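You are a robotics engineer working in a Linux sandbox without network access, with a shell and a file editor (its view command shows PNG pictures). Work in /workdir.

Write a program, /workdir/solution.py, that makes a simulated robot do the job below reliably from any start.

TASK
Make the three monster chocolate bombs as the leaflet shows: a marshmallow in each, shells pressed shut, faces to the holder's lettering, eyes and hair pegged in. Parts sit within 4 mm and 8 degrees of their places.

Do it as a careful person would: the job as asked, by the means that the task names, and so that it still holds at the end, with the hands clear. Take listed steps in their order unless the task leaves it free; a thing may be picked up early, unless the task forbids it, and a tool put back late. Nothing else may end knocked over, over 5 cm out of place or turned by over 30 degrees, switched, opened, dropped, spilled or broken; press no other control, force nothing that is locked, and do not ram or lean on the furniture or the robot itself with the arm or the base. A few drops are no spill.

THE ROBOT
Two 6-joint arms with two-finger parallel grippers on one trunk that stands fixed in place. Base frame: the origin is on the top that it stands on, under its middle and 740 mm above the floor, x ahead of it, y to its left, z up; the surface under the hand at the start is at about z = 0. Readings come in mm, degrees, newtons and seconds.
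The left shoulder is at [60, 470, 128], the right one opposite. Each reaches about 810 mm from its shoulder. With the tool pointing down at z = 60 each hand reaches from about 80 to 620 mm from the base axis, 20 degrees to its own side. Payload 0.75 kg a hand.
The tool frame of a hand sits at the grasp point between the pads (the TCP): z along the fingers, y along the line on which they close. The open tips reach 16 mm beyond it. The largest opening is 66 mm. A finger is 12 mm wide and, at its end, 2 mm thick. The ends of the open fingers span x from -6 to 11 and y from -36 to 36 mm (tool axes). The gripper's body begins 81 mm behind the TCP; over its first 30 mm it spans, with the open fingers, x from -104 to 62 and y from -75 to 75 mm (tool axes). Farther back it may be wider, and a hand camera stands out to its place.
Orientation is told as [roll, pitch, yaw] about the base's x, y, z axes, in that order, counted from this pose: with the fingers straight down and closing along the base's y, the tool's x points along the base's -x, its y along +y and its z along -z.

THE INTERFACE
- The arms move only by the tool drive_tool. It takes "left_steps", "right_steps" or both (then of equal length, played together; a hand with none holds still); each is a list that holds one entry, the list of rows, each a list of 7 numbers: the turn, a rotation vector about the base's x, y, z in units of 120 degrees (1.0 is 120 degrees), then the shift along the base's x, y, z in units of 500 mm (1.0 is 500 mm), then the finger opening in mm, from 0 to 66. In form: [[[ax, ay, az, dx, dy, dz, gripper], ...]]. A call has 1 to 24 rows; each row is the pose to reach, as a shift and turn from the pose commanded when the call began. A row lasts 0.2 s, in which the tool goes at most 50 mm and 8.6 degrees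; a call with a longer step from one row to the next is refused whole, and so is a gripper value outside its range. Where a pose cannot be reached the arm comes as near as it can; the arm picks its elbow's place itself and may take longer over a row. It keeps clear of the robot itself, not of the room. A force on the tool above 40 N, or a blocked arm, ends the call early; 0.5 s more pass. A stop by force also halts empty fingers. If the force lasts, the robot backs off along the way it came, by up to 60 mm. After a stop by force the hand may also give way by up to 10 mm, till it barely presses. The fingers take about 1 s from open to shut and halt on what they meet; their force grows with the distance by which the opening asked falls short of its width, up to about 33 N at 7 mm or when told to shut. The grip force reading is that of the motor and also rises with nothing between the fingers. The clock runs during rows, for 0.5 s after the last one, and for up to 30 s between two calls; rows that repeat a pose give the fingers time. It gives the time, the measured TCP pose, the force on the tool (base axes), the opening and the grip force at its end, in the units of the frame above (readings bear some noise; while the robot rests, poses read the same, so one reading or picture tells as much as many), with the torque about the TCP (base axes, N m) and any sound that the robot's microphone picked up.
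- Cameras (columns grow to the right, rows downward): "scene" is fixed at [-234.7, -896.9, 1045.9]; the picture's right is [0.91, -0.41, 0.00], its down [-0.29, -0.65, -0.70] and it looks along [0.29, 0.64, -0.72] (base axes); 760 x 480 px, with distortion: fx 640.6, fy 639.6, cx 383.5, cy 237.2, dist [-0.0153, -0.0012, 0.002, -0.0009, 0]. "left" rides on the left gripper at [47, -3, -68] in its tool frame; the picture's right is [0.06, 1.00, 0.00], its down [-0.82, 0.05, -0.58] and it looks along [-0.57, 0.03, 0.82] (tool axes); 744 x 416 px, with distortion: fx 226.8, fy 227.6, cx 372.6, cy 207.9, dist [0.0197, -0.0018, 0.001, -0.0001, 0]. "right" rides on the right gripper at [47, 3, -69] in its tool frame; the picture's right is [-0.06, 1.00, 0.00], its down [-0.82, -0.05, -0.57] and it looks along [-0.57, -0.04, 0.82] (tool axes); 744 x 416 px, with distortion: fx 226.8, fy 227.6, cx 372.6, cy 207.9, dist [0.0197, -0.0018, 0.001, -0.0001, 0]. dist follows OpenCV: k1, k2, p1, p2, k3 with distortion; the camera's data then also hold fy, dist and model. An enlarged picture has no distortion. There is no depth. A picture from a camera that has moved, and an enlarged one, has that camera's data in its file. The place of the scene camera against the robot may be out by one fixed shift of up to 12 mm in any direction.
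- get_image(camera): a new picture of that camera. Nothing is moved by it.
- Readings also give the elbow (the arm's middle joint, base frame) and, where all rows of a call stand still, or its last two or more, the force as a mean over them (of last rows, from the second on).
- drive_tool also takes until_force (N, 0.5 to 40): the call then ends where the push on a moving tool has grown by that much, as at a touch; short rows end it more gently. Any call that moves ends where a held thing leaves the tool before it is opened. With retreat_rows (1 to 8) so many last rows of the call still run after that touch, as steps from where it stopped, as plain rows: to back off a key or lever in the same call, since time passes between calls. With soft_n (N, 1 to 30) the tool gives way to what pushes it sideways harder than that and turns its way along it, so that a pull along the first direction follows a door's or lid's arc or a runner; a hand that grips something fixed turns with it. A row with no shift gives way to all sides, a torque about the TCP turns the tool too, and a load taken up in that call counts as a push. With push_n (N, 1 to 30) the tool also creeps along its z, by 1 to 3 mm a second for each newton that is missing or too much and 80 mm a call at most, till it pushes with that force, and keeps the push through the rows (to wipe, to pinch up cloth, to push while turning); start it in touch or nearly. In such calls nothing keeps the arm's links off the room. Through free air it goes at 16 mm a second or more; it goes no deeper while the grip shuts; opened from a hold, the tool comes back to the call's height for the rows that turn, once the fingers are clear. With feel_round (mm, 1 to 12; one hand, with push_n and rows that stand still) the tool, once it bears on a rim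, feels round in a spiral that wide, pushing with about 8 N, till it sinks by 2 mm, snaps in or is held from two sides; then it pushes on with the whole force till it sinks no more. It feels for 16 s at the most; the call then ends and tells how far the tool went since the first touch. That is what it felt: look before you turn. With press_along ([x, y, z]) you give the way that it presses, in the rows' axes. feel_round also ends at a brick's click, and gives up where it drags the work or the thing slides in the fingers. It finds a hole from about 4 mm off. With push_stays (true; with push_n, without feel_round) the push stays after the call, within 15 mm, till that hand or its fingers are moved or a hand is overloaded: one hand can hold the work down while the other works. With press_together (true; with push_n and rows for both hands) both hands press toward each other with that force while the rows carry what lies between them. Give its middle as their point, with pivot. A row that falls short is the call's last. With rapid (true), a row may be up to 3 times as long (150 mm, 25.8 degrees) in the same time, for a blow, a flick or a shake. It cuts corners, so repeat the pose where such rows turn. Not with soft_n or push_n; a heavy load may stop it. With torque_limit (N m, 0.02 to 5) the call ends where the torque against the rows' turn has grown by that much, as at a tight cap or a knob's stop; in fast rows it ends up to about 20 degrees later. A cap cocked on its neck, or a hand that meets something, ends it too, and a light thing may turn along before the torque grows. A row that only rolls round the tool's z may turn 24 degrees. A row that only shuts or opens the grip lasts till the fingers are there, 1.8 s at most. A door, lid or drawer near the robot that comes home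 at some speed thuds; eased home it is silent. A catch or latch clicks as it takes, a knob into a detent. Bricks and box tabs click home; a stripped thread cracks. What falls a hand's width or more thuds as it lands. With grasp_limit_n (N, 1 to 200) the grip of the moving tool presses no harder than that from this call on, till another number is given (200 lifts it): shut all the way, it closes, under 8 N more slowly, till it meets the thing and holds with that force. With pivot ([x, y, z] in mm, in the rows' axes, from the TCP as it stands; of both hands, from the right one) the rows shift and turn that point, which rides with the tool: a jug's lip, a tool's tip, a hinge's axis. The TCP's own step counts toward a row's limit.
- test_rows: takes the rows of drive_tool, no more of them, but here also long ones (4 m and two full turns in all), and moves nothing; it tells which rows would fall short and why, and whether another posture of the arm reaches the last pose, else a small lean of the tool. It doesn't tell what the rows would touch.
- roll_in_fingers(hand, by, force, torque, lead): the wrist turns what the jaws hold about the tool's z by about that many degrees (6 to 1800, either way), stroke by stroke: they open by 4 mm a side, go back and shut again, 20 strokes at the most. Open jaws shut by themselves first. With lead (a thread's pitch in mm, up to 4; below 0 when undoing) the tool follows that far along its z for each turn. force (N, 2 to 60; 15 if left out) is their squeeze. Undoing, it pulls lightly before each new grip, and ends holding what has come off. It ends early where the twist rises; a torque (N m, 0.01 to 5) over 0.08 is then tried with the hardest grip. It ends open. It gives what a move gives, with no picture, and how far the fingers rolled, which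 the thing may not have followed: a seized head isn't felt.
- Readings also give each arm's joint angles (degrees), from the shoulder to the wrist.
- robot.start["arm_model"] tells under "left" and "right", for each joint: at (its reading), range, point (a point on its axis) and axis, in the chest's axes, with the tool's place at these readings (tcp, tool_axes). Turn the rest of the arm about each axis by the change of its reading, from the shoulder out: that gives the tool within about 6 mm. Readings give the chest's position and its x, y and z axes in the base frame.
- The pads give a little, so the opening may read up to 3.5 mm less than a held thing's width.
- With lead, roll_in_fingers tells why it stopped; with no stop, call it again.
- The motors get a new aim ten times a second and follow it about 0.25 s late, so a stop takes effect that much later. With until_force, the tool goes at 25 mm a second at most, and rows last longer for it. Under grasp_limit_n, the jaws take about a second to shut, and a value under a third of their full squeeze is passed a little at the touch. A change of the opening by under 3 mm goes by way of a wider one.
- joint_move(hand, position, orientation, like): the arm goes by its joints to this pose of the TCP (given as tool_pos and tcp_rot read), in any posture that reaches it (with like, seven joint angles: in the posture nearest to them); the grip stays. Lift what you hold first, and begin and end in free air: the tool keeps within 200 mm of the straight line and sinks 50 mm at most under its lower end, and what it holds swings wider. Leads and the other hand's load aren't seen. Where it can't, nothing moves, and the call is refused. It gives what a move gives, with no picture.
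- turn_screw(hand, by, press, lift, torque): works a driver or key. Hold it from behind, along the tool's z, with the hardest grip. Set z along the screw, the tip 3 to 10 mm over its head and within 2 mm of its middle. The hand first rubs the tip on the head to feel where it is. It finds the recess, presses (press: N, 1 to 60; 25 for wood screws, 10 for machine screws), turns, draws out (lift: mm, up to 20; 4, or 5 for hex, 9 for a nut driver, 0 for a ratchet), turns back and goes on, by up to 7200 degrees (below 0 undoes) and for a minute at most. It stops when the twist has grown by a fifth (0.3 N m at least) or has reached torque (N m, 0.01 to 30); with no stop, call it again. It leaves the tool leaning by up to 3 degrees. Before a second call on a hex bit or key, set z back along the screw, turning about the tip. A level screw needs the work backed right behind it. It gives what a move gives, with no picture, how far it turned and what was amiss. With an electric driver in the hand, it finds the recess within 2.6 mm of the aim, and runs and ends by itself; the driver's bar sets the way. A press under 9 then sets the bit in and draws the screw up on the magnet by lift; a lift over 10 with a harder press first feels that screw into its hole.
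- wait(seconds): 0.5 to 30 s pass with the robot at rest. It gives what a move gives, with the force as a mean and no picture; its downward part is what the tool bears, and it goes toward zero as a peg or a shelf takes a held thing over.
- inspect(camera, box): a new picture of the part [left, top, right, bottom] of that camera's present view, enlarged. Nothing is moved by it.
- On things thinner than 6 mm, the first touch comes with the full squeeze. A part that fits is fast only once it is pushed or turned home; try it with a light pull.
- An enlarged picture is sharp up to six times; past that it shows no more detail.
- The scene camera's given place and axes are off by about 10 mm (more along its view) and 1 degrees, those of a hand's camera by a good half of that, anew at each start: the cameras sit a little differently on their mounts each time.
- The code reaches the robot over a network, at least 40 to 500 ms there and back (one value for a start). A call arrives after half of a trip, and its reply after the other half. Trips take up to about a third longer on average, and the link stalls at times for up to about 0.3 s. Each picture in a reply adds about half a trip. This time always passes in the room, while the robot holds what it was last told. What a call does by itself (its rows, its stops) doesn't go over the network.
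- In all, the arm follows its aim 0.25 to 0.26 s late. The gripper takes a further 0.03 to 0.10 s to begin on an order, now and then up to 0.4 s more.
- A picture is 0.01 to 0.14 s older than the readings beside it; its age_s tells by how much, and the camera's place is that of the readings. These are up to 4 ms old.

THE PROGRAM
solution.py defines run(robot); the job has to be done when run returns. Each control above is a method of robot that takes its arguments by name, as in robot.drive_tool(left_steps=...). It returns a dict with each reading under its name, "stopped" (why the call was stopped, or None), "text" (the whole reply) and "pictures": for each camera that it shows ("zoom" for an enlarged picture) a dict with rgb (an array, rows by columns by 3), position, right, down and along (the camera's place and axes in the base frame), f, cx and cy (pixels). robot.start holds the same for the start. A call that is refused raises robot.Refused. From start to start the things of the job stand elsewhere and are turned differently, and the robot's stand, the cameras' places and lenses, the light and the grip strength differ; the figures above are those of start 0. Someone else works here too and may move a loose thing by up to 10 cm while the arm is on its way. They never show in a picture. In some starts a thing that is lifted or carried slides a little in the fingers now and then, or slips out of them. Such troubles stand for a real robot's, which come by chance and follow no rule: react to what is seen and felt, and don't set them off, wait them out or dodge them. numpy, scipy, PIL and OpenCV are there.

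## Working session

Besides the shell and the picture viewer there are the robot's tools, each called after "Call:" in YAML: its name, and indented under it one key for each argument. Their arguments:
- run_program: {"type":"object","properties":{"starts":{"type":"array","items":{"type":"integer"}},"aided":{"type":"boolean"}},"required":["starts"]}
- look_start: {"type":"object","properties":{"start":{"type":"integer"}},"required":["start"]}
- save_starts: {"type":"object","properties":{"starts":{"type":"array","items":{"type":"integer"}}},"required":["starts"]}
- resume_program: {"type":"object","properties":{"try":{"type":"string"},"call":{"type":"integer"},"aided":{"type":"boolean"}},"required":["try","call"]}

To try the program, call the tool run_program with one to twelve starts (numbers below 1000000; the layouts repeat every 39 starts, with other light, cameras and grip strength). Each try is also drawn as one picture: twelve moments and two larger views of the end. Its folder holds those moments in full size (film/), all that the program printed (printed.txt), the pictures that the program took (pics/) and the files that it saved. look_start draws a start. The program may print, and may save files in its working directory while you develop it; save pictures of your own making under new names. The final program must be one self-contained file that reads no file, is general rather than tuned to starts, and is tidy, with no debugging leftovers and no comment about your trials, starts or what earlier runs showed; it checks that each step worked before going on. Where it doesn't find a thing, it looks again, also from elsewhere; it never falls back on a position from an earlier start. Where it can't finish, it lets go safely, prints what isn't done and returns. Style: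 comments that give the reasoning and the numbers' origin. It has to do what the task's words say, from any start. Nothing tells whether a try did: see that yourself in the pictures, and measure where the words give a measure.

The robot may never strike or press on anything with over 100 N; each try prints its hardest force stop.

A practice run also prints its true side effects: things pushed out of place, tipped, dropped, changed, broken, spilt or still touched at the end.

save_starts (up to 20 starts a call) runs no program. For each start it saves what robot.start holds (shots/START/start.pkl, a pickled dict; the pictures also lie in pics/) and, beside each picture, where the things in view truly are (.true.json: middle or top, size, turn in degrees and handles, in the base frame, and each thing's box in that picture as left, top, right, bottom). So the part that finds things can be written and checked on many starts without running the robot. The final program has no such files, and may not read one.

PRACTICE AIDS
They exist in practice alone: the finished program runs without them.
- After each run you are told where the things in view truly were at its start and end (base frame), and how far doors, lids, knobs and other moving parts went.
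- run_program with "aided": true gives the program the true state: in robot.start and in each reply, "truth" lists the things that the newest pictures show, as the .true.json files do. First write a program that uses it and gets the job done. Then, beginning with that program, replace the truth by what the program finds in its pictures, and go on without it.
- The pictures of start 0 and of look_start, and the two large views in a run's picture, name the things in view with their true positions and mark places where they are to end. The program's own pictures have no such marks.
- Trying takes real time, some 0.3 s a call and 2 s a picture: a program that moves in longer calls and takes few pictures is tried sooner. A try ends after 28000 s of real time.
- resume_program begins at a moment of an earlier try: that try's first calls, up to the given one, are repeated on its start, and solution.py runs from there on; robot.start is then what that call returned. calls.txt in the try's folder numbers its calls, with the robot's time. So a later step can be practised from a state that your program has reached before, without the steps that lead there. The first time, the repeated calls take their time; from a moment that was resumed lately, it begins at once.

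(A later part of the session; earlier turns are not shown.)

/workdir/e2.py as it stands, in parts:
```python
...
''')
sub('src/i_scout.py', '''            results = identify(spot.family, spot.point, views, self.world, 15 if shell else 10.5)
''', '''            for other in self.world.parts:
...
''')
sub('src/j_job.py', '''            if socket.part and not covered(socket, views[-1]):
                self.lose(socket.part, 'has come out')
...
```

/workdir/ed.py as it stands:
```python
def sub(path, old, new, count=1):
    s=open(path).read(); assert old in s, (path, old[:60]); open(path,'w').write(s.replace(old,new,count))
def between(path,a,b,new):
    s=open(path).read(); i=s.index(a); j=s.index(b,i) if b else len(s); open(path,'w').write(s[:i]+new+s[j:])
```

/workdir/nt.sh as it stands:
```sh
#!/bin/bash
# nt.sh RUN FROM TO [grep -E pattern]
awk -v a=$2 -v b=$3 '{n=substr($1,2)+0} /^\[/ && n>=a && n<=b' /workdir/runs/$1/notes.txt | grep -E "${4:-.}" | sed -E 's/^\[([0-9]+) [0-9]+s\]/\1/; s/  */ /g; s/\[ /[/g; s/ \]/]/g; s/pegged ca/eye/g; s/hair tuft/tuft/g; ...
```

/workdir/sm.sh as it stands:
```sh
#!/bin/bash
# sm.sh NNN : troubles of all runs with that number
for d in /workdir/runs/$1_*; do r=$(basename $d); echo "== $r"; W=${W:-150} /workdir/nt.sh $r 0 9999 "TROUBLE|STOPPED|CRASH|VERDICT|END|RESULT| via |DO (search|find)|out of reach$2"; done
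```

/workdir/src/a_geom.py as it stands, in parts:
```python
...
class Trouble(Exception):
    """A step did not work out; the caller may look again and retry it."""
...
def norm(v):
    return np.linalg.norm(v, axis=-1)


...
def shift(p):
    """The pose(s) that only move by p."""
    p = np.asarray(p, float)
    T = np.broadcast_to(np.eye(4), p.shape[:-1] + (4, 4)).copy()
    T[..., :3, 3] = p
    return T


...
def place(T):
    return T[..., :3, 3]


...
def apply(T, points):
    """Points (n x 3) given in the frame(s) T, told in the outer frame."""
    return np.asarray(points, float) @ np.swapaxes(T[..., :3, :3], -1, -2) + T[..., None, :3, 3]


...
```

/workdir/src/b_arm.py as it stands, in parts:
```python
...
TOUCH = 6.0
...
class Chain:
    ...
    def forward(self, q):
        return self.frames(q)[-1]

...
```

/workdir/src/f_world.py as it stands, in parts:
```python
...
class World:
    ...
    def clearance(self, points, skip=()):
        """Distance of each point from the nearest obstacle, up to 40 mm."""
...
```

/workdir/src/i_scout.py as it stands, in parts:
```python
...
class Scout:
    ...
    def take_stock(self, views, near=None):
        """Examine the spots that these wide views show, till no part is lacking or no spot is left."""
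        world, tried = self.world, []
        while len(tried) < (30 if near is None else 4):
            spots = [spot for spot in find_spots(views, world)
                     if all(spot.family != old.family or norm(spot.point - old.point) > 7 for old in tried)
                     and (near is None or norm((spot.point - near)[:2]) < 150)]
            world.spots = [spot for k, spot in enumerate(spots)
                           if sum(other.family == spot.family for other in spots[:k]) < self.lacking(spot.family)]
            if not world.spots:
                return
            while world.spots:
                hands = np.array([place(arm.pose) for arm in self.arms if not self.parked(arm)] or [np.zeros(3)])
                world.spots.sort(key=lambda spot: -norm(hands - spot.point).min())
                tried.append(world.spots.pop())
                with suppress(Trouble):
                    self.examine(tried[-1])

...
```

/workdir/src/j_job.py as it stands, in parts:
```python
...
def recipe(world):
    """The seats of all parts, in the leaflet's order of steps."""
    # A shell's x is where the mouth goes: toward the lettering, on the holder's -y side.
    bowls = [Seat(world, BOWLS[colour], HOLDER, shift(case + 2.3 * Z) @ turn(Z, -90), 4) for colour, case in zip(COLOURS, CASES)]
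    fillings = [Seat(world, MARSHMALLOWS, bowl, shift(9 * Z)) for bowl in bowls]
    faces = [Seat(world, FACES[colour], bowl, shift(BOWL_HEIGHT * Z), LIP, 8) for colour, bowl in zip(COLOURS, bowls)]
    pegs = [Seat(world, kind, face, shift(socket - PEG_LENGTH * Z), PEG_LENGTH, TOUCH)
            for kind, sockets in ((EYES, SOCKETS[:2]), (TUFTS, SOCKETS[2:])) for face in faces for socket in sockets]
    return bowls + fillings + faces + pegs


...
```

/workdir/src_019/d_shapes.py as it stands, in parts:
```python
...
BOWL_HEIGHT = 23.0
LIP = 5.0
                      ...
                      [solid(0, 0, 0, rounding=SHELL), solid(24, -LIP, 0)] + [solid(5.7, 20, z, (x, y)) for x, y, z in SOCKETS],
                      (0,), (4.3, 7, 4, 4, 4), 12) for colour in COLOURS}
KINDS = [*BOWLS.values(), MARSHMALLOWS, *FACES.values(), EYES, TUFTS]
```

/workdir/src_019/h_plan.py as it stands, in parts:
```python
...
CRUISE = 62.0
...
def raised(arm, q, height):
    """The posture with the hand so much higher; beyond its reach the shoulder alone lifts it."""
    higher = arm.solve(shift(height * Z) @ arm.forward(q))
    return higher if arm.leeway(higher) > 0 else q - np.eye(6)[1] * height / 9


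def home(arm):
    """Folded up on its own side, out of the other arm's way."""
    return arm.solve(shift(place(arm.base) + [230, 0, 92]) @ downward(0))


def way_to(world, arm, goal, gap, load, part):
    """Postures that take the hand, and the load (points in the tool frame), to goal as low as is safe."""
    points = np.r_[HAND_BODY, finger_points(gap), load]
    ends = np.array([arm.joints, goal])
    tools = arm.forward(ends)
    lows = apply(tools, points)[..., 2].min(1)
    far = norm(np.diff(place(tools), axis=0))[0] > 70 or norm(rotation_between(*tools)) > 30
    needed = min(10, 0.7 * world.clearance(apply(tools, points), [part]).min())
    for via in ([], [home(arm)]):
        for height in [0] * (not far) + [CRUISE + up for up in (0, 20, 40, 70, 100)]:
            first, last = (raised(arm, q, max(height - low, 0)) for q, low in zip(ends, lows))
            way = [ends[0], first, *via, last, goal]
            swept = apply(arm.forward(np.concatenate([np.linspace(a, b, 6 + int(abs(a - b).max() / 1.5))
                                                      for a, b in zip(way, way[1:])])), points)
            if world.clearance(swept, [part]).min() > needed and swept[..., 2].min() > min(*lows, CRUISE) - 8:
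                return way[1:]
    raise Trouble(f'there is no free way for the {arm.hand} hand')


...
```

Call:
run_program:
  starts: [2,6,3,38]
  aided: true

```text
start 2: the program ran to its end; ended at 1041 s after 605 calls; force stops 0; side effects: none; picture: runs/022_start2/film.png
truly, at the start (base frame, mm): case holder middle [334.0, -12.0, 26.0], turned 78.0 degrees; green bottom shell middle [334.0, 176.0, 24.0], turned -169.0 degrees; large marshmallow middle [110.0, -88.0, 11.0], turned -87.0 degrees; pegged candy eye middle [372.0, -349.0, 21.0], turned 100.0 degrees; pegged candy eye middle [408.0, -475.0, 8.0], turned 131.0 degrees; hair tuft middle [448.0, -110.0, 24.0], turned -138.0 degrees; orange bottom shell middle [425.0, 213.0, 24.0], turned -26.0 degrees; large marshmallow middle [210.0, -63.0, 22.0], turned 45.0 degrees; pegged candy eye middle [439.0, -215.0, 21.0], turned 12.0 degrees; pegged candy eye middle [189.0, 30.0, 21.0], turned 62.0 degrees; hair tuft middle [199.0, -323.0, 24.0], turned 121.0 degrees; purple bottom shell middle [108.0, 272.0, 12.0], turned 95.0 degrees; large marshmallow middle [160.0, -310.0, 22.0], turned -57.0 degrees; pegged candy eye middle [211.0, -143.0, 21.0], turned -162.0 degrees; pegged candy eye middle [480.0, -297.0, 9.0], turned 17.0 degrees; hair tuft middle [362.0, -187.0, 19.0], turned -88.0 degrees
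truly, at the end (base frame, mm): case holder middle [334.0, -12.0, 26.0], turned 78.0 degrees; green bottom shell middle [316.0, -95.0, 38.0], turned 173.0 degrees; large marshmallow middle [352.0, 72.0, 45.0], turned 84.0 degrees; pegged candy eye middle [318.0, -105.0, 78.0], turned 82.0 degrees; pegged candy eye middle [352.0, 62.0, 78.0], turned -169.0 degrees; hair tuft middle [303.0, -92.0, 81.0], turned -149.0 degrees; orange bottom shell middle [333.0, -11.0, 38.0], turned -24.0 degrees; large marshmallow middle [316.0, -94.0, 45.0], turned 44.0 degrees; pegged candy eye middle [339.0, -2.0, 78.0], turned 78.0 degrees; pegged candy eye middle [357.0, 80.0, 78.0], turned 124.0 degrees; hair tuft middle [320.0, -8.0, 81.0], turned -70.0 degrees; purple bottom shell middle [351.0, 72.0, 38.0], turned 94.0 degrees; pegged candy eye middle [335.0, -21.0, 78.0], turned 138.0 degrees; pegged candy eye middle [322.0, -87.0, 78.0], turned 97.0 degrees; hair tuft middle [337.0, 75.0, 81.0], turned -128.0 degrees; green face shell middle [316.0, -95.0, 60.0], turned 78.0 degrees
All three bombs are made.
VERDICT off (2.2, 'eye') tilt 0 yaws [-1, 0, -2] unseen 0 troubles 0

start 6: the program ran to its end; ended at 485 s after 285 calls; force stops 0; side effects: mb dome orange is still touched; picture: runs/022_start6/film.png
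truly, at the start (base frame, mm): case holder middle [290.0, 8.0, 26.0], turned -90.0 degrees; green bottom shell middle [194.0, 110.0, 24.0], turned -102.0 degrees; large marshmallow middle [375.0, -15.0, 22.0], turned 78.0 degrees; pegged candy eye middle [324.0, -338.0, 21.0], turned 131.0 degrees; pegged candy eye middle [416.0, -208.0, 21.0], turned -68.0 degrees; hair tuft middle [156.0, -257.0, 24.0], turned -120.0 degrees; orange bottom shell middle [343.0, 310.0, 24.0], turned 45.0 degrees; large marshmallow middle [445.0, -288.0, 22.0], turned 38.0 degrees; pegged candy eye middle [321.0, -238.0, 26.0], turned 0.0 degrees; pegged candy eye middle [379.0, -269.0, 21.0], turned 169.0 degrees; hair tuft middle [143.0, -69.0, 24.0], turned 123.0 degrees; purple bottom shell middle [148.0, 205.0, 24.0], turned 46.0 degrees; large marshmallow middle [196.0, -350.0, 22.0], turned -126.0 degrees; pegged candy eye middle [328.0, -151.0, 21.0], turned 59.0 degrees; pegged candy eye middle [108.0, -33.0, 9.0], turned -21.0 degrees; hair tuft middle [113.0, -228.0, 12.0], turned -170.0 degrees
truly, at the end (base frame, mm): case holder middle [290.0, 8.0, 26.0], turned -90.0 degrees; green bottom shell middle [291.0, 94.0, 38.0], turned -100.0 degrees; large marshmallow middle [293.0, 93.0, 45.0], turned 79.0 degrees; pegged candy eye middle [324.0, -338.0, 21.0], turned 131.0 degrees; pegged candy eye middle [416.0, -208.0, 21.0], turned -68.0 degrees; hair tuft middle [156.0, -257.0, 24.0], turned -120.0 degrees; orange bottom shell middle [291.0, 7.0, 38.0], turned 41.0 degrees; large marshmallow middle [290.0, 7.0, 45.0], turned 23.0 degrees; pegged candy eye middle [321.0, -238.0, 26.0], turned 0.0 degrees; pegged candy eye middle [379.0, -269.0, 21.0], turned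 169.0 degrees; hair tuft middle [143.0, -69.0, 24.0], turned 123.0 degrees; purple bottom shell middle [291.0, -76.0, 38.0], turned 52.0 degrees; large marshmallow middle [291.0, -76.0, 45.0], turned -124.0 degrees; pegged candy eye middle [328.0, -151.0, 21.0], turned 59.0 degrees; pegged candy eye middle [108.0, -33.0, 9.0], turned -21.0 degrees; hair tuft middle [113.0, -228.0, 12.0], turned -170.0 degrees
CRASH nd s.troubles < 10, 'dev limit'
           ^^^^^^^^^^^^^^^^^^^^^^^^^^^^^^
AssertionError: dev limit

VERDICT off (234.9, 'tuft') tilt 0 yaws [-23, 78, 78] unseen 0 troubles 10

start 3: the program ran to its end; ended at 1057 s after 632 calls; force stops 0; side effects: none; picture: runs/022_start3/film.png
truly, at the start (base frame, mm): case holder middle [313.0, -13.0, 26.0], turned -95.0 degrees; green bottom shell middle [167.0, -2.0, 24.0], turned -88.0 degrees; large marshmallow middle [170.0, -343.0, 22.0], turned 23.0 degrees; pegged candy eye middle [230.0, -13.0, 21.0], turned 69.0 degrees; pegged candy eye middle [397.0, -109.0, 21.0], turned 131.0 degrees; hair tuft middle [179.0, -247.0, 24.0], turned -94.0 degrees; orange bottom shell middle [323.0, 190.0, 24.0], turned -50.0 degrees; large marshmallow middle [154.0, -159.0, 22.0], turned 179.0 degrees; pegged candy eye middle [252.0, -446.0, 7.0], turned 3.0 degrees; pegged candy eye middle [403.0, -30.0, 21.0], turned 143.0 degrees; hair tuft middle [107.0, -58.0, 12.0], turned 34.0 degrees; purple bottom shell middle [155.0, 172.0, 24.0], turned 143.0 degrees; large marshmallow middle [455.0, -146.0, 22.0], turned 151.0 degrees; pegged candy eye middle [321.0, -154.0, 21.0], turned -147.0 degrees; pegged candy eye middle [192.0, -303.0, 21.0], turned 36.0 degrees; hair tuft middle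 [478.0, -339.0, 12.0], turned 110.0 degrees
truly, at the end (base frame, mm): case holder middle [313.0, -13.0, 26.0], turned -95.0 degrees; green bottom shell middle [319.0, 73.0, 38.0], turned -86.0 degrees; pegged candy eye middle [315.0, 64.0, 78.0], turned 150.0 degrees; pegged candy eye middle [309.0, -5.0, 78.0], turned 65.0 degrees; hair tuft middle [326.0, -16.0, 81.0], turned -12.0 degrees; orange bottom shell middle [312.0, -15.0, 38.0], turned -50.0 degrees; pegged candy eye middle [302.0, -90.0, 78.0], turned -51.0 degrees; pegged candy eye middle [316.0, 83.0, 78.0], turned 158.0 degrees; hair tuft middle [332.0, 72.0, 81.0], turned -17.0 degrees; purple bottom shell middle [305.0, -99.0, 38.0], turned -3.0 degrees; pegged candy eye middle [301.0, -109.0, 78.0], turned -72.0 degrees; pegged candy eye middle [308.0, -23.0, 78.0], turned 75.0 degrees; hair tuft middle [318.0, -100.0, 81.0], turned 125.0 degrees; green face shell middle [319.0, 73.0, 60.0], turned -95.0 degrees; orange face shell middle [312.0, -15.0, 60.0], turned -95.0 degrees; purple face shell middle [305.0, -99.0, 60.0], turned -92.0 degrees
All three bombs are made.
VERDICT off (2.3, 'eye') tilt 0 yaws [1, 0, 3] unseen 3 troubles 0

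start 38: the program ran to its end; ended at 1220 s after 697 calls; force stops 0; side effects: none; picture: runs/022_start38/film.png
truly, at the start (base frame, mm): case holder middle [240.0, 8.0, 26.0], turned -90.0 degrees; green bottom shell middle [99.0, -4.0, 24.0], turned -47.0 degrees; large marshmallow middle [178.0, -342.0, 22.0], turned 26.0 degrees; pegged candy eye middle [355.0, -195.0, 21.0], turned -158.0 degrees; pegged candy eye middle [350.0, 48.0, 21.0], turned 60.0 degrees; hair tuft middle [290.0, -316.0, 24.0], turned -51.0 degrees; orange bottom shell middle [56.0, 236.0, 12.0], turned -112.0 degrees; large marshmallow middle [345.0, -373.0, 22.0], turned 52.0 degrees; pegged candy eye middle [96.0, -343.0, 21.0], turned 156.0 degrees; pegged candy eye middle [391.0, -142.0, 21.0], turned 92.0 degrees; hair tuft middle [293.0, -355.0, 24.0], turned -115.0 degrees; purple bottom shell middle [91.0, 130.0, 24.0], turned 168.0 degrees; large marshmallow middle [107.0, -175.0, 22.0], turned -89.0 degrees; pegged candy eye middle [86.0, -222.0, 21.0], turned -2.0 degrees; pegged candy eye middle [241.0, -147.0, 21.0], turned 126.0 degrees; hair tuft middle [125.0, -69.0, 24.0], turned -150.0 degrees
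truly, at the end (base frame, mm): case holder middle [192.0, 28.0, 26.0], turned -90.0 degrees; green bottom shell middle [193.0, 114.0, 38.0], turned -46.0 degrees; pegged candy eye middle [189.0, 105.0, 78.0], turned -168.0 degrees; pegged candy eye middle [189.0, 124.0, 78.0], turned -178.0 degrees; hair tuft middle [290.0, -316.0, 24.0], turned -51.0 degrees; orange bottom shell middle [192.0, 29.0, 38.0], turned -113.0 degrees; large marshmallow middle [194.0, -56.0, 45.0], turned 48.0 degrees; pegged candy eye middle [96.0, -343.0, 21.0], turned 156.0 degrees; pegged candy eye middle [187.0, 19.0, 78.0], turned 57.0 degrees; hair tuft middle [204.0, 29.0, 81.0], turned -65.0 degrees; purple bottom shell middle [193.0, -56.0, 38.0], turned 166.0 degrees; pegged candy eye middle [187.0, 38.0, 78.0], turned 82.0 degrees; pegged candy eye middle [241.0, -147.0, 21.0], turned 126.0 degrees; hair tuft middle [206.0, 114.0, 81.0], turned -151.0 degrees; green face shell middle [193.0, 114.0, 60.0], turned -92.0 degrees; orange face shell middle [191.0, 29.0, 60.0], turned -90.0 degrees
Not done: one purple face shell is not in place; one eye is not in place; one eye is not i
VERDICT off (169.0, 'marsh') tilt 0 yaws [-1, 1, 15] unseen 0 troubles 3
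```

```bash
cd /workdir; ./sm.sh 022; W=170 ./nt.sh 022_start6 250 290
```

```text
== 022_start2
213 PLAN mm [107 -90 11] tilt 92 cost 6.7 right lean 47 via [200.7 129.8 12] tilt 0.0@0 yaw -0 0.7s
604 RESULT All threeBmbs are made.
604 VERDICT off (2.2, 'eye') tilt 0 yaws [-1, 0, -2] unseen 0 troubles 0
604 END 1036s real, 57s cpu
== 022_start3
428 PLAN eye [325 -152 21] tilt 180 cost 14.2 right lean 45 via [428.5 -349.7 19.4] tilt 90.0@90 yaw 90 1.3s
471 DO search_all
532 PLAN tuft [111 -58 11] tilt 180 cost 14.3 left lean 45 via [189.5 183.6 19.3] tilt 90.0@180 yaw 180 3.3s
631 RESULT All threeBmbs are made.
631 VERDICT off (2.3, 'eye') tilt 0 yaws [1, 0, 3] unseen 3 troubles 0
631 END 995s real, 59s cpu
== 022_start38
136 TROUBLE the place for the gB is not as it was
144 DO find_slab
280 STOPPED stopped in row 6 (left hand): the held thing left the tool; the commanded pose is now the measured one
280 TROUBLE stopped in row 6 (left hand): the held thing left the tool; the commanded pose is now the measured one
318 STOPPED stopped in row 10 (left hand): the held thing left the tool; the commanded pose is now the measured one
318 TROUBLE stopped in row 10 (left hand): the held thing left the tool; the commanded pose is now the measured one
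330 DO search_all
368 DO search_all
406 DO search_all
444 DO search_all
482 DO search_all
696 RESULT Not done: one pF is not in place; one eye is not in place; one eye is not in place; one tuft is not in place
696 VERDICT off (169.0, 'marsh') tilt 0 yaws [-1, 1, 15] unseen 0 troubles 3
696 END 1133s real, 67s cpu
== 022_start6
266 TROUBLE there is no free way for the left hand
268 TROUBLE there is no free way for the left hand
270 TROUBLE there is no free way for the left hand
272 TROUBLE there is no free way for the left hand
274 TROUBLE there is no free way for the left hand
276 TROUBLE there is no free way for the left hand
278 TROUBLE there is no free way for the left hand
280 TROUBLE there is no free way for the left hand
282 TROUBLE there is no free way for the left hand
284 TROUBLE there is no free way for the left hand
284 CRASH ion.py", line 1967, in build
284 VERDICT off (234.9, 'tuft') tilt 0 yaws [-23, 78, 78] unseen 0 troubles 10
284 END 452s real, 31s cpu
252 descend 4 miss [-0.2 -0.1 1.1] rot 0.2 F [-0 -0 2]
256 TEXT ['heard: snap']
256 bear 8 miss [0.8 -0.6 1.3] gap 53 0>1.6/2 0>2.5/5 3>1.3/6 6>-1.3/6 SNAP
259 truth gB[291 94 38] t0 y-100; mm[293 93 45] t0 y79;
259 follow gF 0.79 ok moved [0.4 1.7 -0.4 0.7 2.7 1] [292.7 93.4 49.2] tilt 2.8@-14 yaw -179
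259 PLAN oF [111 330 19] tilt 9 cost 1 left lean 23 to goal [291.8 6.5 49.7] tilt 0.1@115 yaw 180 0.2s
261 truth
261 follow oF 0.81 ok moved [-0.1 -0.5 -0.2 -0.4 1.1 0.1] [112.3 329.9 7.2] tilt 8.1@179 yaw -9
264 descend 3 miss [-0.1 -0.3 -0.2] rot 0.3 F [1 -1 2]
265 grip 52.4
266 TROUBLE there is no free way for the left hand
266 DO put_back
267 grip 52.4
268 TROUBLE there is no free way for the left hand
268 DO put_back
269 grip 52.4
270 TROUBLE there is no free way for the left hand
270 DO put_back
271 grip 52.4
272 TROUBLE there is no free way for the left hand
272 DO put_back
273 grip 52.4
274 TROUBLE there is no free way for the left hand
274 DO put_back
275 grip 52.4
276 TROUBLE there is no free way for the left hand
276 DO put_back
277 grip 52.4
278 TROUBLE there is no free way for the left hand
278 DO put_back
279 grip 52.4
280 TROUBLE there is no free way for the left hand
280 DO put_back
281 grip 52.4
282 TROUBLE there is no free way for the left hand
282 DO put_back
283 grip 52.4
284 TROUBLE there is no free way for the left hand
284 DO put_back
284 CRASH ion.py", line 1967, in build
284 VERDICT off (234.9, 'tuft') tilt 0 yaws [-23, 78, 78] unseen 0 troubles 10
284 END 452s real, 31s cpu
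```

```bash
cd /workdir && W=190 ./nt.sh 022_start38 225 372 | cut -c1-190; W=190 ./nt.sh 022_start3 465 532 'spots|id|->|DO'
```

```text
225 descend 3 miss [0.6 0.7 0.9] rot 0.8 F [-0 1 1]
226 grip 21.1
229 truth oB[193 26 38] t0 y-114; mm[196 48 73] t0 y-87;
229 hold mm 0.97 ok gap 21.1 moved [-0.5 -1.2 -0.3 -0.1 -0.4 0.3] [197.5 46.7 64] tilt 0.6@-140 yaw 10
229 base oB 0.96 ok moved [0.5 0.7 0.1 -0.1 0.1 -0] [194.5 24.8 26.4] tilt 0.2@46 yaw 180
232 descend 3 miss [0.7 -0.5 0.2] rot 0.7 F [0 6 5]
235 truth oB[193 27 38] t0 y-114; mm[192 28 45] t0 y-85;
235 follow mm 0.99 ok moved [-0.9 1.6 0.6 0.3 -0.4 0] [193.6 26.4 36] tilt 0.4@-148 yaw 180
235 base oB 0.87 ok moved [0.2 0.3 0.3 -0.1 -0.2 -0] [194.7 25.1 26.6] tilt 0.2@154 yaw 180
235 PLAN mm [343 -375 22] tilt 0 cost 0 right lean 0 to goal [194.8 -59.5 35.3] tilt 0.0@0 yaw 179 0.2s
237 truth mm[345 -373 22] t0 y52;
237 follow mm 0.99 ok moved [1.4 -0.5 0.3 -0.1 -0.4 0] [344.3 -375.5 12.7] tilt 0.4@152 yaw 4
240 descend 3 miss [0.9 0.3 0.9] rot 0.3 F [0 0 2]
241 grip 20.9
244 truth mm[214 -73 67] t1 y49; pB[193 -57 38] t0 y166;
244 hold mm 0.96 ok gap 20.9 moved [0.2 0.3 -1.7 -1.2 -1.9 -0] [214.6 -74.8 57.8] tilt 1.9@147 yaw 2
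244 base pB 0.98 ok moved [-0.3 0.8 -0 -0.2 0 0] [194.4 -58.7 26.3] tilt 0.2@89 yaw 179
247 descend 3 miss [-0.1 -0.7 -0.8] rot 0.3 F [1 0 6]
250 truth mm[194 -57 45] t0 y48; pB[193 -57 38] t0 y166;
250 follow mm 0.99 ok moved [0.6 0.4 -0.1 0.2 -0.1 0] [195.1 -58.3 35.2] tilt 0.1@-155 yaw 179
250 base pB 0.99 ok moved [0.2 0.1 -0.3 -0.1 -0 0] [194.6 -58.6 26] tilt 0.1@130 yaw 179
250 PLAN gF [310 258 29] tilt 2 cost 0.1 left lean 5 to goal [195.5 110.7 49.4] tilt 0.1@9 yaw 179 0.2s
253 truth
253 follow gF 0.8 ok moved [0.1 -0.6 0.7 -0.1 -0.1 0.2] [309.9 257.7 17.7] tilt 2.3@-98 yaw 84
256 descend 3 miss [1 0 0.5] rot 0.2 F [1 -1 2]
257 grip 53.9
262 truth gB[193 113 38] t0 y-48; mm[192 113 45] t0 y144;
262 hold gF 0.76 ok gap 53.5 moved [0.2 -1 -2 3.3 -0.4 -2.5] [167.4 112.3 78.5] tilt 3.4@-108 yaw 177
262 base gB 0.91 ok moved [-0.1 0.3 0.5 -0 -0.1 -0] [195.4 111 26.8] tilt 0.1@160 yaw 179
265 descend 3 miss [-0.5 0.2 0.1] rot 0.9 F [0 -1 2]
269 TEXT ['heard: snap']
269 bear 8 miss [0.3 0.4 1] gap 53.5 0>-1.5/1 0>1.3/1 3>0.8/2 6>-1.0/4 SNAP
272 truth gB[193 113 38] t0 y-45; mm[192 114 45] t0 y147;
272 follow gF 0.73 ok moved [0.1 0.4 -1.1 0.5 2 -0.6] [195.5 111.4 48.7] tilt 2.0@-14 yaw 179
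272 PLAN oF [276 185 30] tilt 1 cost 0.1 left lean 6 to goal [194.7 25.1 49.6] tilt 0.2@154 yaw 180 0.3s
275 truth
275 follow oF 0.86 ok moved [0.2 -0.1 0.2 -0.4 -0.5 0.2] [276.5 184.9 18.2] tilt 1.6@-170 yaw -2
278 descend 3 miss [0.4 1.1 0.1] rot 1.1 F [0 0 2]
279 grip 53.0
280 STOPPED stopped in row 6 (left hand): the held thing left the tool; the commanded pose is now the measured one
280 TROUBLE stopped in row 6 (left hand): the held thing left the tool; the commanded pose is now the measured one
280 DO put_back
281 grip 14.6
284 truth
284 id o [275 187 21] 1 oF/2:0.83 oB/6:0.35 oB/8:0.33
284 -> oF [275.2 187.5 29.4] tilt 2.1@-177 yaw 0
284 PLAN oF [275 188 29] tilt 2 cost 0.1 left lean 5 to goal [194.7 25.1 49.6] tilt 0.2@154 yaw 180 0.3s
286 truth
286 follow oF 0.76 ok moved [-0.1 -0.6 0.4 -0.6 -0.4 0.3] [275.4 186.9 18.1] tilt 2.5@170 yaw 1
289 descend 3 miss [0.9 -0.9 1.3] rot 0.5 F [-2 0 2]
290 grip 53.9
294 truth oB[193 27 38] t0 y-114; mm[192 28 45] t0 y-85;
294 hold oF 0.73 ok gap 53.9 moved [0.1 -0.6 -0.4 -0.1 0.6 0.8] [174.3 25.1 80.3] tilt 1.8@-93 yaw -179
294 base oB 0.88 ok moved [0.2 -0.2 1 -0 -0.1 -0] [194.9 24.9 27.3] tilt 0.1@173 yaw 180
300 descend 6 miss [0.3 0.4 1.5] rot 0.8 F [0 -1 0]
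304 TEXT ['heard: snap']
305 bear 8 miss [0.3 -0.2 1.7] gap 53.9 0>0.1/2 0>1.3/2 3>-0.2/2 6>-1.5/6 0>-0.0/5 SNAP
308 truth oB[194 28 38] t0 y-113; mm[192 30 45] t0 y-83;
308 follow oF 0.8 ok moved [0.7 1.2 -2.1 0.1 1 -2.5] [195.6 26.1 48.2] tilt 0.9@-6 yaw 177
308 PLAN pF [267 406 24] tilt 29 cost 0.5 left lean 22 to goal [194.6 -58.6 49] tilt 0.1@130 yaw 179 0.2s
310 truth
310 follow pF 0.79 ok moved [-0.9 -0 1.2 -0.6 0.3 -0.3] [266.6 400 14.8] tilt 29.5@91 yaw 124
315 descend 5 miss [0.4 -0.7 2] rot 0.8 F [-1 -0 1]
316 grip 52.3
318 STOPPED stopped in row 10 (left hand): the held thing left the tool; the commanded pose is now the measured one
318 TROUBLE stopped in row 10 (left hand): the held thing left the tool; the commanded pose is now the measured one
318 DO put_back
319 grip 14.1
322 truth
322 id p [380 271 21] 1 pB/0:0.00 pB/19:0.00 pB/31:0.00
324 truth
324 id p [380 271 21] 2 pB/0:0.00 pB/14:0.00 pB/35:0.00
330 spots p[306 426]0.90 dark[584 152]0.90 white[70 283]0.88 white[70 90]0.82 white[57 310]0.77 white[95 292]0.76 white[36 283]0.73 white[36 241]0.70 white[93 115]0.69 white[27 210]0.66 whit
330 DO search_all
363 spots p[316 420]0.88 dark[582 149]0.72 dark[526 151]0.67 dark[582 -115]0.64 dark[554 150]0.64 dark[545 -115]0.63 dark[515 -114]0.60 white[23 -187]0.75 white[20 341]0.70 white[21 173]0.63
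366 truth
366 id p [317 421 9] 1 pB/1:0.72 pB/1:0.72 pB/22:0.30
368 truth
368 id p [317 421 9] 2 pB/1:0.72 pB/10:0.46 pB/14:0.35
368 -> pB [310.8 417.6 16.3] tilt 0.9@-42 yaw -4
368 spots dark[582 149]0.72 dark[526 151]0.67 dark[582 -115]0.64 dark[554 150]0.64 dark[545 -115]0.63 dark[515 -114]0.60 white[23 -187]0.75 white[20 341]0.68 white[21 173]0.62 white[158 -86]
368 DO search_all
471 DO search_all
505 spots white[255 -444]0.75 white[24 -184]0.37
507 id white [255 -444 9] 1 eye/126:0.66 eye/180:0.59 eye/94:0.59
509 id white [255 -444 9] 2 eye/91:0.81 eye/180:0.53 eye/125:0.41
509 -> eye [255.5 -445.5 7.4] tilt 91.1@93 yaw -169
509 spots white[24 -184]0.37
```

View /workdir/runs/022_start38/film.png

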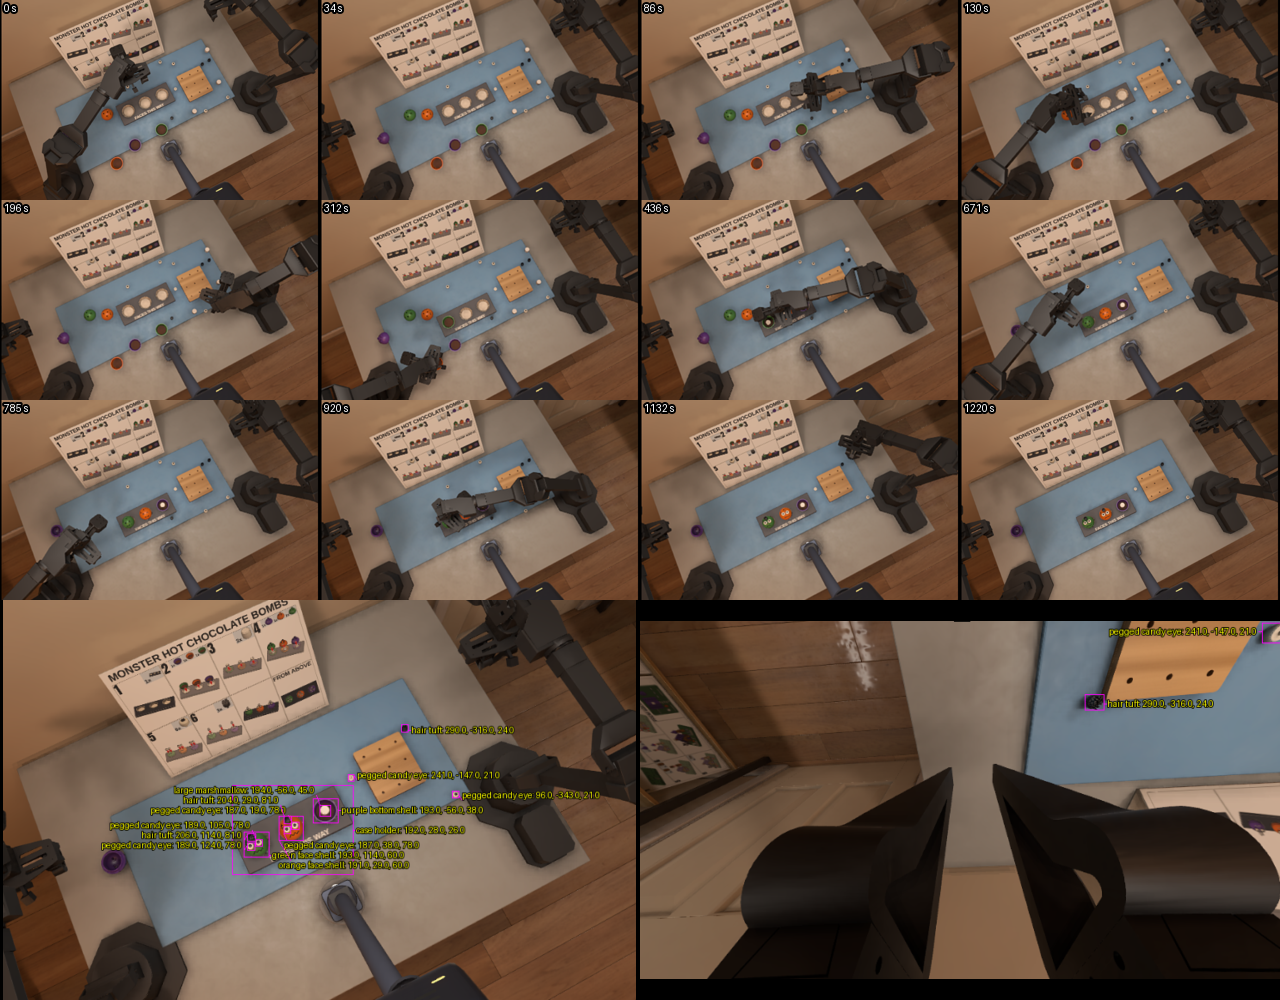

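```bash
cd /workdir && cat > e3.py <<'E'
from ed import *
between('src/h_plan.py', '    needed = min(10, 0.7 * world', '    raise Trouble(f\'there is no free way', '''    rooms = world.clearance(apply(tools, points), [part]).min(1)
    for via in ([], [home(arm)]):
        for height in [0] * (not far) + [CRUISE + up for up in (0, 20, 40, 70, 100)]:
            first, last = (raised(arm, q, max(height - low, 0)) for q, low in zip(ends, lows))
            way = [ends[0], first, *via, last, goal]
            path = arm.forward(np.concatenate([np.linspace(a, b, 6 + int(abs(a - b).max() / 1.5)) for a, b in zip(way, way[1:])]))
            swept = apply(path, points)
            # Near its ends a way cannot have more room than they have; elsewhere it keeps 10 mm.
            away = norm((place(path)[:, None] - place(tools))[..., :2])
            needed = np.minimum((np.minimum(0.7 * rooms, rooms - 2) + 0.06 * away).min(1), 10)
            if (world.clearance(swept, [part]).min(1) > needed).all() and swept[..., 2].min() > min(*lows, CRUISE) - 8:
                return way[1:]
''')
sub('src/d_shapes.py', '(0,), (4.3, 7, 4, 4, 4), 12)', '(0,), (0.8, 3, 4, 4, 4), 12)')
sub('src/i_scout.py', "norm((spot.point - near)[:2]) < 150", "norm((spot.point - near)[:2]) < 250")
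sub('src/j_job.py', "shift(BOWL_HEIGHT * Z), LIP, 8)", "shift(BOWL_HEIGHT * Z), LIP, TOUCH)")
E
python3 e3.py; ./mk.sh
```

```text
2125 solution.py
```

Call:
run_program:
  starts: [6,38,13,36]
  aided: true

```text
start 6: the program ran to its end; ended at 1297 s after 742 calls; force stops 0; side effects: none; picture: runs/023_start6/film.png
truly, at the start (base frame, mm): case holder middle [290.0, 8.0, 26.0], turned -90.0 degrees; green bottom shell middle [194.0, 110.0, 24.0], turned -102.0 degrees; large marshmallow middle [375.0, -15.0, 22.0], turned 78.0 degrees; pegged candy eye middle [324.0, -338.0, 21.0], turned 131.0 degrees; pegged candy eye middle [416.0, -208.0, 21.0], turned -68.0 degrees; hair tuft middle [156.0, -257.0, 24.0], turned -120.0 degrees; orange bottom shell middle [343.0, 310.0, 24.0], turned 45.0 degrees; large marshmallow middle [445.0, -288.0, 22.0], turned 38.0 degrees; pegged candy eye middle [321.0, -238.0, 26.0], turned 0.0 degrees; pegged candy eye middle [379.0, -269.0, 21.0], turned 169.0 degrees; hair tuft middle [143.0, -69.0, 24.0], turned 123.0 degrees; purple bottom shell middle [148.0, 205.0, 24.0], turned 46.0 degrees; large marshmallow middle [196.0, -350.0, 22.0], turned -126.0 degrees; pegged candy eye middle [328.0, -151.0, 21.0], turned 59.0 degrees; pegged candy eye middle [108.0, -33.0, 9.0], turned -21.0 degrees; hair tuft middle [113.0, -228.0, 12.0], turned -170.0 degrees
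truly, at the end (base frame, mm): case holder middle [290.0, 8.0, 26.0], turned -90.0 degrees; green bottom shell middle [290.0, 94.0, 38.0], turned -101.0 degrees; large marshmallow middle [291.0, 93.0, 45.0], turned 77.0 degrees; pegged candy eye middle [288.0, 18.0, 78.0], turned 82.0 degrees; pegged candy eye middle [286.0, -85.0, 78.0], turned -115.0 degrees; hair tuft middle [306.0, 9.0, 81.0], turned -50.0 degrees; orange bottom shell middle [292.0, 9.0, 38.0], turned 44.0 degrees; pegged candy eye middle [321.0, -238.0, 26.0], turned 0.0 degrees; pegged candy eye middle [286.0, -65.0, 78.0], turned 144.0 degrees; hair tuft middle [303.0, -75.0, 81.0], turned 13.0 degrees; purple bottom shell middle [290.0, -75.0, 38.0], turned 67.0 degrees; pegged candy eye middle [288.0, -1.0, 78.0], turned 48.0 degrees; pegged candy eye middle [108.0, -33.0, 9.0], turned -21.0 degrees; hair tuft middle [113.0, -228.0, 12.0], turned -170.0 degrees; green face shell middle [537.0, 348.0, 17.0], turned 80.0 degrees; orange face shell middle [292.0, 9.0, 60.0], turned -90.0 degrees
Not done: one green face shell is not in place; one eye is not in place; one eye is not in
VERDICT off (170.0, 'marsh') tilt 0 yaws [-13, 1, 0] unseen 0 troubles 2

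start 38: the program ran to its end; ended at 1165 s after 651 calls; force stops 0; side effects: none; picture: runs/023_start38/film.png
truly, at the start (base frame, mm): case holder middle [240.0, 8.0, 26.0], turned -90.0 degrees; green bottom shell middle [99.0, -4.0, 24.0], turned -47.0 degrees; large marshmallow middle [178.0, -342.0, 22.0], turned 26.0 degrees; pegged candy eye middle [355.0, -195.0, 21.0], turned -158.0 degrees; pegged candy eye middle [350.0, 48.0, 21.0], turned 60.0 degrees; hair tuft middle [290.0, -316.0, 24.0], turned -51.0 degrees; orange bottom shell middle [56.0, 236.0, 12.0], turned -112.0 degrees; large marshmallow middle [345.0, -373.0, 22.0], turned 52.0 degrees; pegged candy eye middle [96.0, -343.0, 21.0], turned 156.0 degrees; pegged candy eye middle [391.0, -142.0, 21.0], turned 92.0 degrees; hair tuft middle [293.0, -355.0, 24.0], turned -115.0 degrees; purple bottom shell middle [91.0, 130.0, 24.0], turned 168.0 degrees; large marshmallow middle [107.0, -175.0, 22.0], turned -89.0 degrees; pegged candy eye middle [86.0, -222.0, 21.0], turned -2.0 degrees; pegged candy eye middle [241.0, -147.0, 21.0], turned 126.0 degrees; hair tuft middle [125.0, -69.0, 24.0], turned -150.0 degrees
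truly, at the end (base frame, mm): case holder middle [240.0, 8.0, 26.0], turned -90.0 degrees; green bottom shell middle [239.0, 94.0, 38.0], turned -35.0 degrees; pegged candy eye middle [235.0, 17.0, 78.0], turned -169.0 degrees; pegged candy eye middle [235.0, 85.0, 78.0], turned 134.0 degrees; hair tuft middle [253.0, -78.0, 81.0], turned 136.0 degrees; orange bottom shell middle [239.0, 7.0, 38.0], turned -124.0 degrees; pegged candy eye middle [236.0, -87.0, 78.0], turned 149.0 degrees; pegged candy eye middle [235.0, 104.0, 78.0], turned 117.0 degrees; hair tuft middle [252.0, 7.0, 81.0], turned -48.0 degrees; purple bottom shell middle [240.0, -78.0, 38.0], turned -126.0 degrees; pegged candy eye middle [235.0, -2.0, 78.0], turned 36.0 degrees; pegged candy eye middle [235.0, -68.0, 78.0], turned 156.0 degrees; hair tuft middle [252.0, 94.0, 81.0], turned 144.0 degrees; green face shell middle [239.0, 94.0, 60.0], turned -90.0 degrees; orange face shell middle [239.0, 7.0, 60.0], turned -90.0 degrees; purple face shell middle [240.0, -78.0, 60.0], turned -90.0 degrees
All three bombs are made.
VERDICT off (1.7, 'eye') tilt 0 yaws [-1, -1, 1] unseen 3 troubles 1

start 13: the program ran to its end; ended at 1382 s after 717 calls; force stops 0; side effects: none; picture: runs/023_start13/film.png
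truly, at the start (base frame, mm): case holder middle [268.0, 23.0, 26.0], turned -70.0 degrees; green bottom shell middle [381.0, 304.0, 24.0], turned -152.0 degrees; large marshmallow middle [355.0, -168.0, 22.0], turned -13.0 degrees; pegged candy eye middle [431.0, -57.0, 21.0], turned -103.0 degrees; pegged candy eye middle [257.0, -332.0, 21.0], turned 100.0 degrees; hair tuft middle [125.0, -175.0, 12.0], turned -84.0 degrees; orange bottom shell middle [410.0, 156.0, 24.0], turned 36.0 degrees; large marshmallow middle [318.0, -339.0, 22.0], turned 149.0 degrees; pegged candy eye middle [513.0, -289.0, 9.0], turned -79.0 degrees; pegged candy eye middle [155.0, -255.0, 21.0], turned 36.0 degrees; hair tuft middle [273.0, -416.0, 12.0], turned -94.0 degrees; purple bottom shell middle [104.0, 176.0, 12.0], turned 11.0 degrees; large marshmallow middle [434.0, 26.0, 22.0], turned 96.0 degrees; pegged candy eye middle [188.0, -334.0, 21.0], turned -17.0 degrees; pegged candy eye middle [118.0, -26.0, 9.0], turned 125.0 degrees; hair tuft middle [270.0, -339.0, 24.0], turned 162.0 degrees
truly, at the end (base frame, mm): case holder middle [268.0, 23.0, 26.0], turned -70.0 degrees; green bottom shell middle [238.0, 104.0, 38.0], turned -153.0 degrees; pegged candy eye middle [259.0, 29.0, 78.0], turned -66.0 degrees; pegged candy eye middle [298.0, -67.0, 78.0], turned 172.0 degrees; hair tuft middle [279.0, 26.0, 81.0], turned -61.0 degrees; orange bottom shell middle [267.0, 22.0, 38.0], turned 41.0 degrees; pegged candy eye middle [291.0, -50.0, 78.0], turned -27.0 degrees; pegged candy eye middle [266.0, 12.0, 78.0], turned 108.0 degrees; hair tuft middle [250.0, 108.0, 81.0], turned 103.0 degrees; purple bottom shell middle [298.0, -57.0, 38.0], turned 108.0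 degrees; large marshmallow middle [237.0, 103.0, 45.0], turned 92.0 degrees; pegged candy eye middle [231.0, 111.0, 78.0], turned -121.0 degrees; pegged candy eye middle [237.0, 93.0, 78.0], turned 60.0 degrees; hair tuft middle [311.0, -52.0, 81.0], turned -22.0 degrees; green face shell middle [238.0, 104.0, 60.0], turned -70.0 degrees; orange face shell middle [267.0, 22.0, 60.0], turned -70.0 degrees
All three bombs are made.
VERDICT off (170.8, 'marsh') tilt 0 yaws [-1, 0, 2] unseen 0 troubles 3

start 36: the program ran to its end; ended at 1832 s after 1101 calls; force stops 0; side effects: mb hair orange is still touched; picture: runs/023_start36/film.png
truly, at the start (base frame, mm): case holder middle [357.0, -11.0, 26.0], turned 100.0 degrees; green bottom shell middle [422.0, 281.0, 24.0], turned 169.0 degrees; large marshmallow middle [461.0, -250.0, 22.0], turned -143.0 degrees; pegged candy eye middle [141.0, -311.0, 21.0], turned -24.0 degrees; pegged candy eye middle [234.0, -440.0, 7.0], turned 178.0 degrees; hair tuft middle [80.0, -4.0, 7.0], turned 131.0 degrees; orange bottom shell middle [106.0, 92.0, 12.0], turned 152.0 degrees; large marshmallow middle [114.0, -221.0, 11.0], turned -90.0 degrees; pegged candy eye middle [170.0, -168.0, 21.0], turned 120.0 degrees; pegged candy eye middle [171.0, -228.0, 21.0], turned 57.0 degrees; hair tuft middle [111.0, -132.0, 12.0], turned -55.0 degrees; purple bottom shell middle [297.0, 193.0, 24.0], turned 60.0 degrees; large marshmallow middle [443.0, -350.0, 22.0], turned 75.0 degrees; pegged candy eye middle [106.0, 29.0, 9.0], turned 7.0 degrees; pegged candy eye middle [460.0, -18.0, 21.0], turned 17.0 degrees; hair tuft middle [200.0, -332.0, 24.0], turned 45.0 degrees
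truly, at the end (base frame, mm): case holder middle [355.0, -13.0, 26.0], turned 99.0 degrees; green bottom shell middle [368.0, -98.0, 38.0], turned 105.0 degrees; pegged candy eye middle [372.0, -108.0, 78.0], turned 14.0 degrees; pegged candy eye middle [347.0, 61.0, 78.0], turned 131.0 degrees; hair tuft middle [80.0, -4.0, 7.0], turned 131.0 degrees; orange bottom shell middle [355.0, -14.0, 38.0], turned 154.0 degrees; large marshmallow middle [341.0, 72.0, 45.0], turned 11.0 degrees; pegged candy eye middle [357.0, -4.0, 78.0], turned 97.0 degrees; pegged candy eye middle [371.0, -88.0, 78.0], turned -10.0 degrees; hair tuft middle [354.0, -99.0, 92.0], turned 156.0 degrees; purple bottom shell middle [342.0, 70.0, 38.0], turned 64.0 degrees; large marshmallow middle [354.0, -16.0, 45.0], turned 80.0 degrees; pegged candy eye middle [343.0, 80.0, 78.0], turned 7.0 degrees; pegged candy eye middle [361.0, -23.0, 78.0], turned 126.0 degrees; hair tuft middle [200.0, -332.0, 24.0], turned 45.0 degrees; green face shell middle [368.0, -98.0, 60.0], turned 94.0 degrees
CRASH nd s.troubles < 10, 'dev limit'
           ^^^^^^^^^^^^^^^^^^^^^^^^^^^^^^
AssertionError: dev limit

VERDICT off (170.1, 'tuft') tilt 2 yaws [-6, 40, 43] unseen 0 troubles 1
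```

```bash
cd /workdir; ./sm.sh 023; W=170 ./nt.sh 023_start6 225 350 | cut -c1-200
```

```text
== 023_start13
430 PLAN eye [257 -329 21] tilt 180 cost 12.4 right lean 45 via [425.3 -349 19.4] tilt 90.0@90 yaw 90 2.0s
469 PLAN eye [513 -288 10] tilt 180 cost 11.7 right lean 45 via [425.3 -349 19.4] tilt 90.0@90 yaw 90 1.4s
485 TROUBLE the eye did not stay as it was put
499 PLAN eye [426 -322 21] tilt 180 cost 12.3 right lean 45 via [425.3 -349 19.4] tilt 90.0@90 yaw 90 1.5s
540 PLAN tuft [274 -415 11] tilt 180 cost 13.6 right lean 45 via [165.8 -100 19.4] tilt 90.0@45 yaw 45 3.1s
556 PLAN tuft [173 -94 19] tilt 92 cost 7.7 right lean 2 via [181 41 19.4] tilt 90.0@-135 yaw -135 3.1s
601 TROUBLE the tuft is no longer where it was
639 PLAN tuft [293 -338 18] tilt 95 cost 10 right lean 2 via [185.1 -92 19.4] tilt 90.0@180 yaw 180 1.3s
655 TROUBLE the tuft cannot be taken as it seems to lie
716 RESULT All threeBmbs are made.
716 VERDICT off (170.8, 'marsh') tilt 0 yaws [-1, 0, 2] unseen 0 troubles 3
716 END 1442s real, 86s cpu
== 023_start36
238 PLAN mm [109 -223 12] tilt 90 cost 6.7 right lean 38 via [171.1 -44.3 12] tilt 0.0@0 yaw 0 0.8s
352 TROUBLE the place for the gF is not as it was
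366 DO find_slab
1100 CRASH le "solution.py", line 1838, in put
1100 VERDICT off (170.1, 'tuft') tilt 2 yaws [-6, 40, 43] unseen 0 troubles 1
1100 END 1865s real, 75s cpu
== 023_start38
447 PLAN eye [242 -151 21] tilt 180 cost 13.1 right lean 45 via [380.7 -276.3 19.4] tilt 90.0@135 yaw 135 1.8s
546 TROUBLE the tuft is no longer where it was
650 RESULT All threeBmbs are made.
650 VERDICT off (1.7, 'eye') tilt 0 yaws [-1, -1, 1] unseen 3 troubles 1
650 END 1275s real, 71s cpu
== 023_start6
239 STOPPED stopped in row 7 (left hand): the held thing left the tool; the commanded pose is now the measured one
239 TROUBLE stopped in row 7 (left hand): the held thing left the tool; the commanded pose is now the measured one
261 DO search_all
303 DO search_all
351 DO search_all
390 DO search_all
440 DO search_all
651 TROUBLE the hand finds no room for its work on the tuft
741 RESULT Not done: one gF is not in place; one eye is not in place; one eye is not in place; one tuft is not in place
741 VERDICT off (170.0, 'marsh') tilt 0 yaws [-13, 1, 0] unseen 0 troubles 2
741 END 1294s real, 85s cpu
228 descend 4 miss [-0.2 -0.4 -2.4] rot 0.3 F [0 -0 1]
231 truth pB[290 -76 38] t0 y77; mm[290 -76 45] t0 y-120;
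231 follow mm 0.99 ok moved [-0.2 0.7 0.7 0.2 -0.4 0] [291.2 -75.9 36.6] tilt 0.4@-159 yaw 180
231 base pB 0.88 ok moved [0.2 0.1 0.4 0 -0.1 -0] [291.6 -76.6 26.7] tilt 0.1@-159 yaw 180
231 PLAN gF [477 354 26] tilt 26 cost 0.5 left lean 19 to goal [290.8 92.7 49.6] tilt 0.2@-120 yaw -180 0.2s
234 truth
234 follow gF 0.89 ok moved [-0.7 -0.9 0.3 -0.9 -0.3 0.8] [471.6 352.9 15.4] tilt 25.8@2 yaw -29
237 descend 3 miss [0.5 -0.5 0.6] rot 0.2 F [0 -1 1]
238 grip 53.8
239 STOPPED stopped in row 7 (left hand): the held thing left the tool; the commanded pose is now the measured one
239 TROUBLE stopped in row 7 (left hand): the held thing left the tool; the commanded pose is now the measured one
239 DO put_back
240 grip 15.3
243 truth
243 id g [475 355 9] 1 gF/40:0.04 gB/0:0.00 gB/23:0.00
245 truth
245 id g [475 355 9] 2 gF/48:0.05 gB/36:0.04 gB/0:0.00
251 spots g[543 343]0.87 dark[581 140]0.87 dark[548 139]0.81 white[565 211]0.81 white[116 261]0.70 white[119 164]0.58 white[141 278]0.51 white[537 215]0.50 white[141 184]
253 truth
253 id g [543 343 9] 1 gB/0:0.77 gB/0:0.77 gB/50:0.36
253 -> gB [538.7 348 17.1] tilt 0.3@-16 yaw -146
255 truth
255 id white [566 211 9] 1 eye/119:0.23 mm/85:0.20 eye/106:0.19
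257 truth
257 id white [566 211 9] 2 mm/87:0.20 eye/119:0.16 eye/49:0.14
257 spots dark[580 140]0.87 dark[548 139]0.81 dark[565 366]0.61 white[565 211]0.81 white[116 261]0.67 white[119 164]0.55 white[140 278]0.48 white[141 184]0.47 white[537 2
259 truth
259 id white [537 216 9] 1 eye/138:0.24 mm/88:0.18 eye/54:0.18
261 truth
261 id white [537 216 9] 2 mm/87:0.22 eye/46:0.12 eye/180:0.11
261 spots dark[580 140]0.87 dark[548 139]0.81 dark[565 366]0.61 white[565 211]0.81 white[116 261]0.67 white[119 164]0.55 white[140 278]0.48 white[141 184]0.47 white[537 2
261 DO search_all
294 spots dark[581 -132]0.80 dark[582 145]0.79 white[21 -180]0.71 white[21 -341]0.37
296 truth
296 id white [22 -180 9] 1 mm/0:0.00 mm/90:0.00 eye/0:0.00
298 truth
298 id white [22 -180 9] 2 mm/0:0.00 mm/90:0.00 eye/0:0.00
298 spots dark[581 -132]0.80 dark[582 145]0.79 white[21 -180]0.71 white[21 -341]0.37
300 truth
300 id white [22 -341 9] 1 eye/51:0.26 eye/122:0.19 mm/91:0.17
303 truth
303 id white [22 -341 9] 2 eye/51:0.14 eye/132:0.09 mm/0:0.06
303 spots dark[581 -132]0.80 dark[582 145]0.79 white[21 -180]0.71 white[21 -341]0.37
303 DO search_all
337 spots g[550 347]0.87 dark[584 -148]0.69 white[95 -7]0.69 white[24 -128]0.39
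340 truth eye[108 -33 9] t0 y-21;
340 id white [96 -8 9] 1 eye/55:0.16 eye/0:0.12 eye/180:0.12
342 truth eye[108 -33 9] t0 y-21;
342 id white [96 -8 9] 2 eye/180:0.10 eye/0:0.09 eye/117:0.09
344 truth
344 id g [551 347 9] 1 gB/9:0.52 gB/10:0.41 gB/19:0.34
346 truth
346 id g [551 347 9] 2 gB/1:0.72 gB/1:0.70 gB/25:0.23
346 -> gB [538.1 347.8 17.7] tilt 0.8@-39 yaw 144
346 spots dark[584 -148]0.69 white[95 -7]0.67 white[24 -128]0.39
348 truth
348 id white [24 -128 9] 1 mm/0:0.00 mm/90:0.00 eye/0:0.00
```

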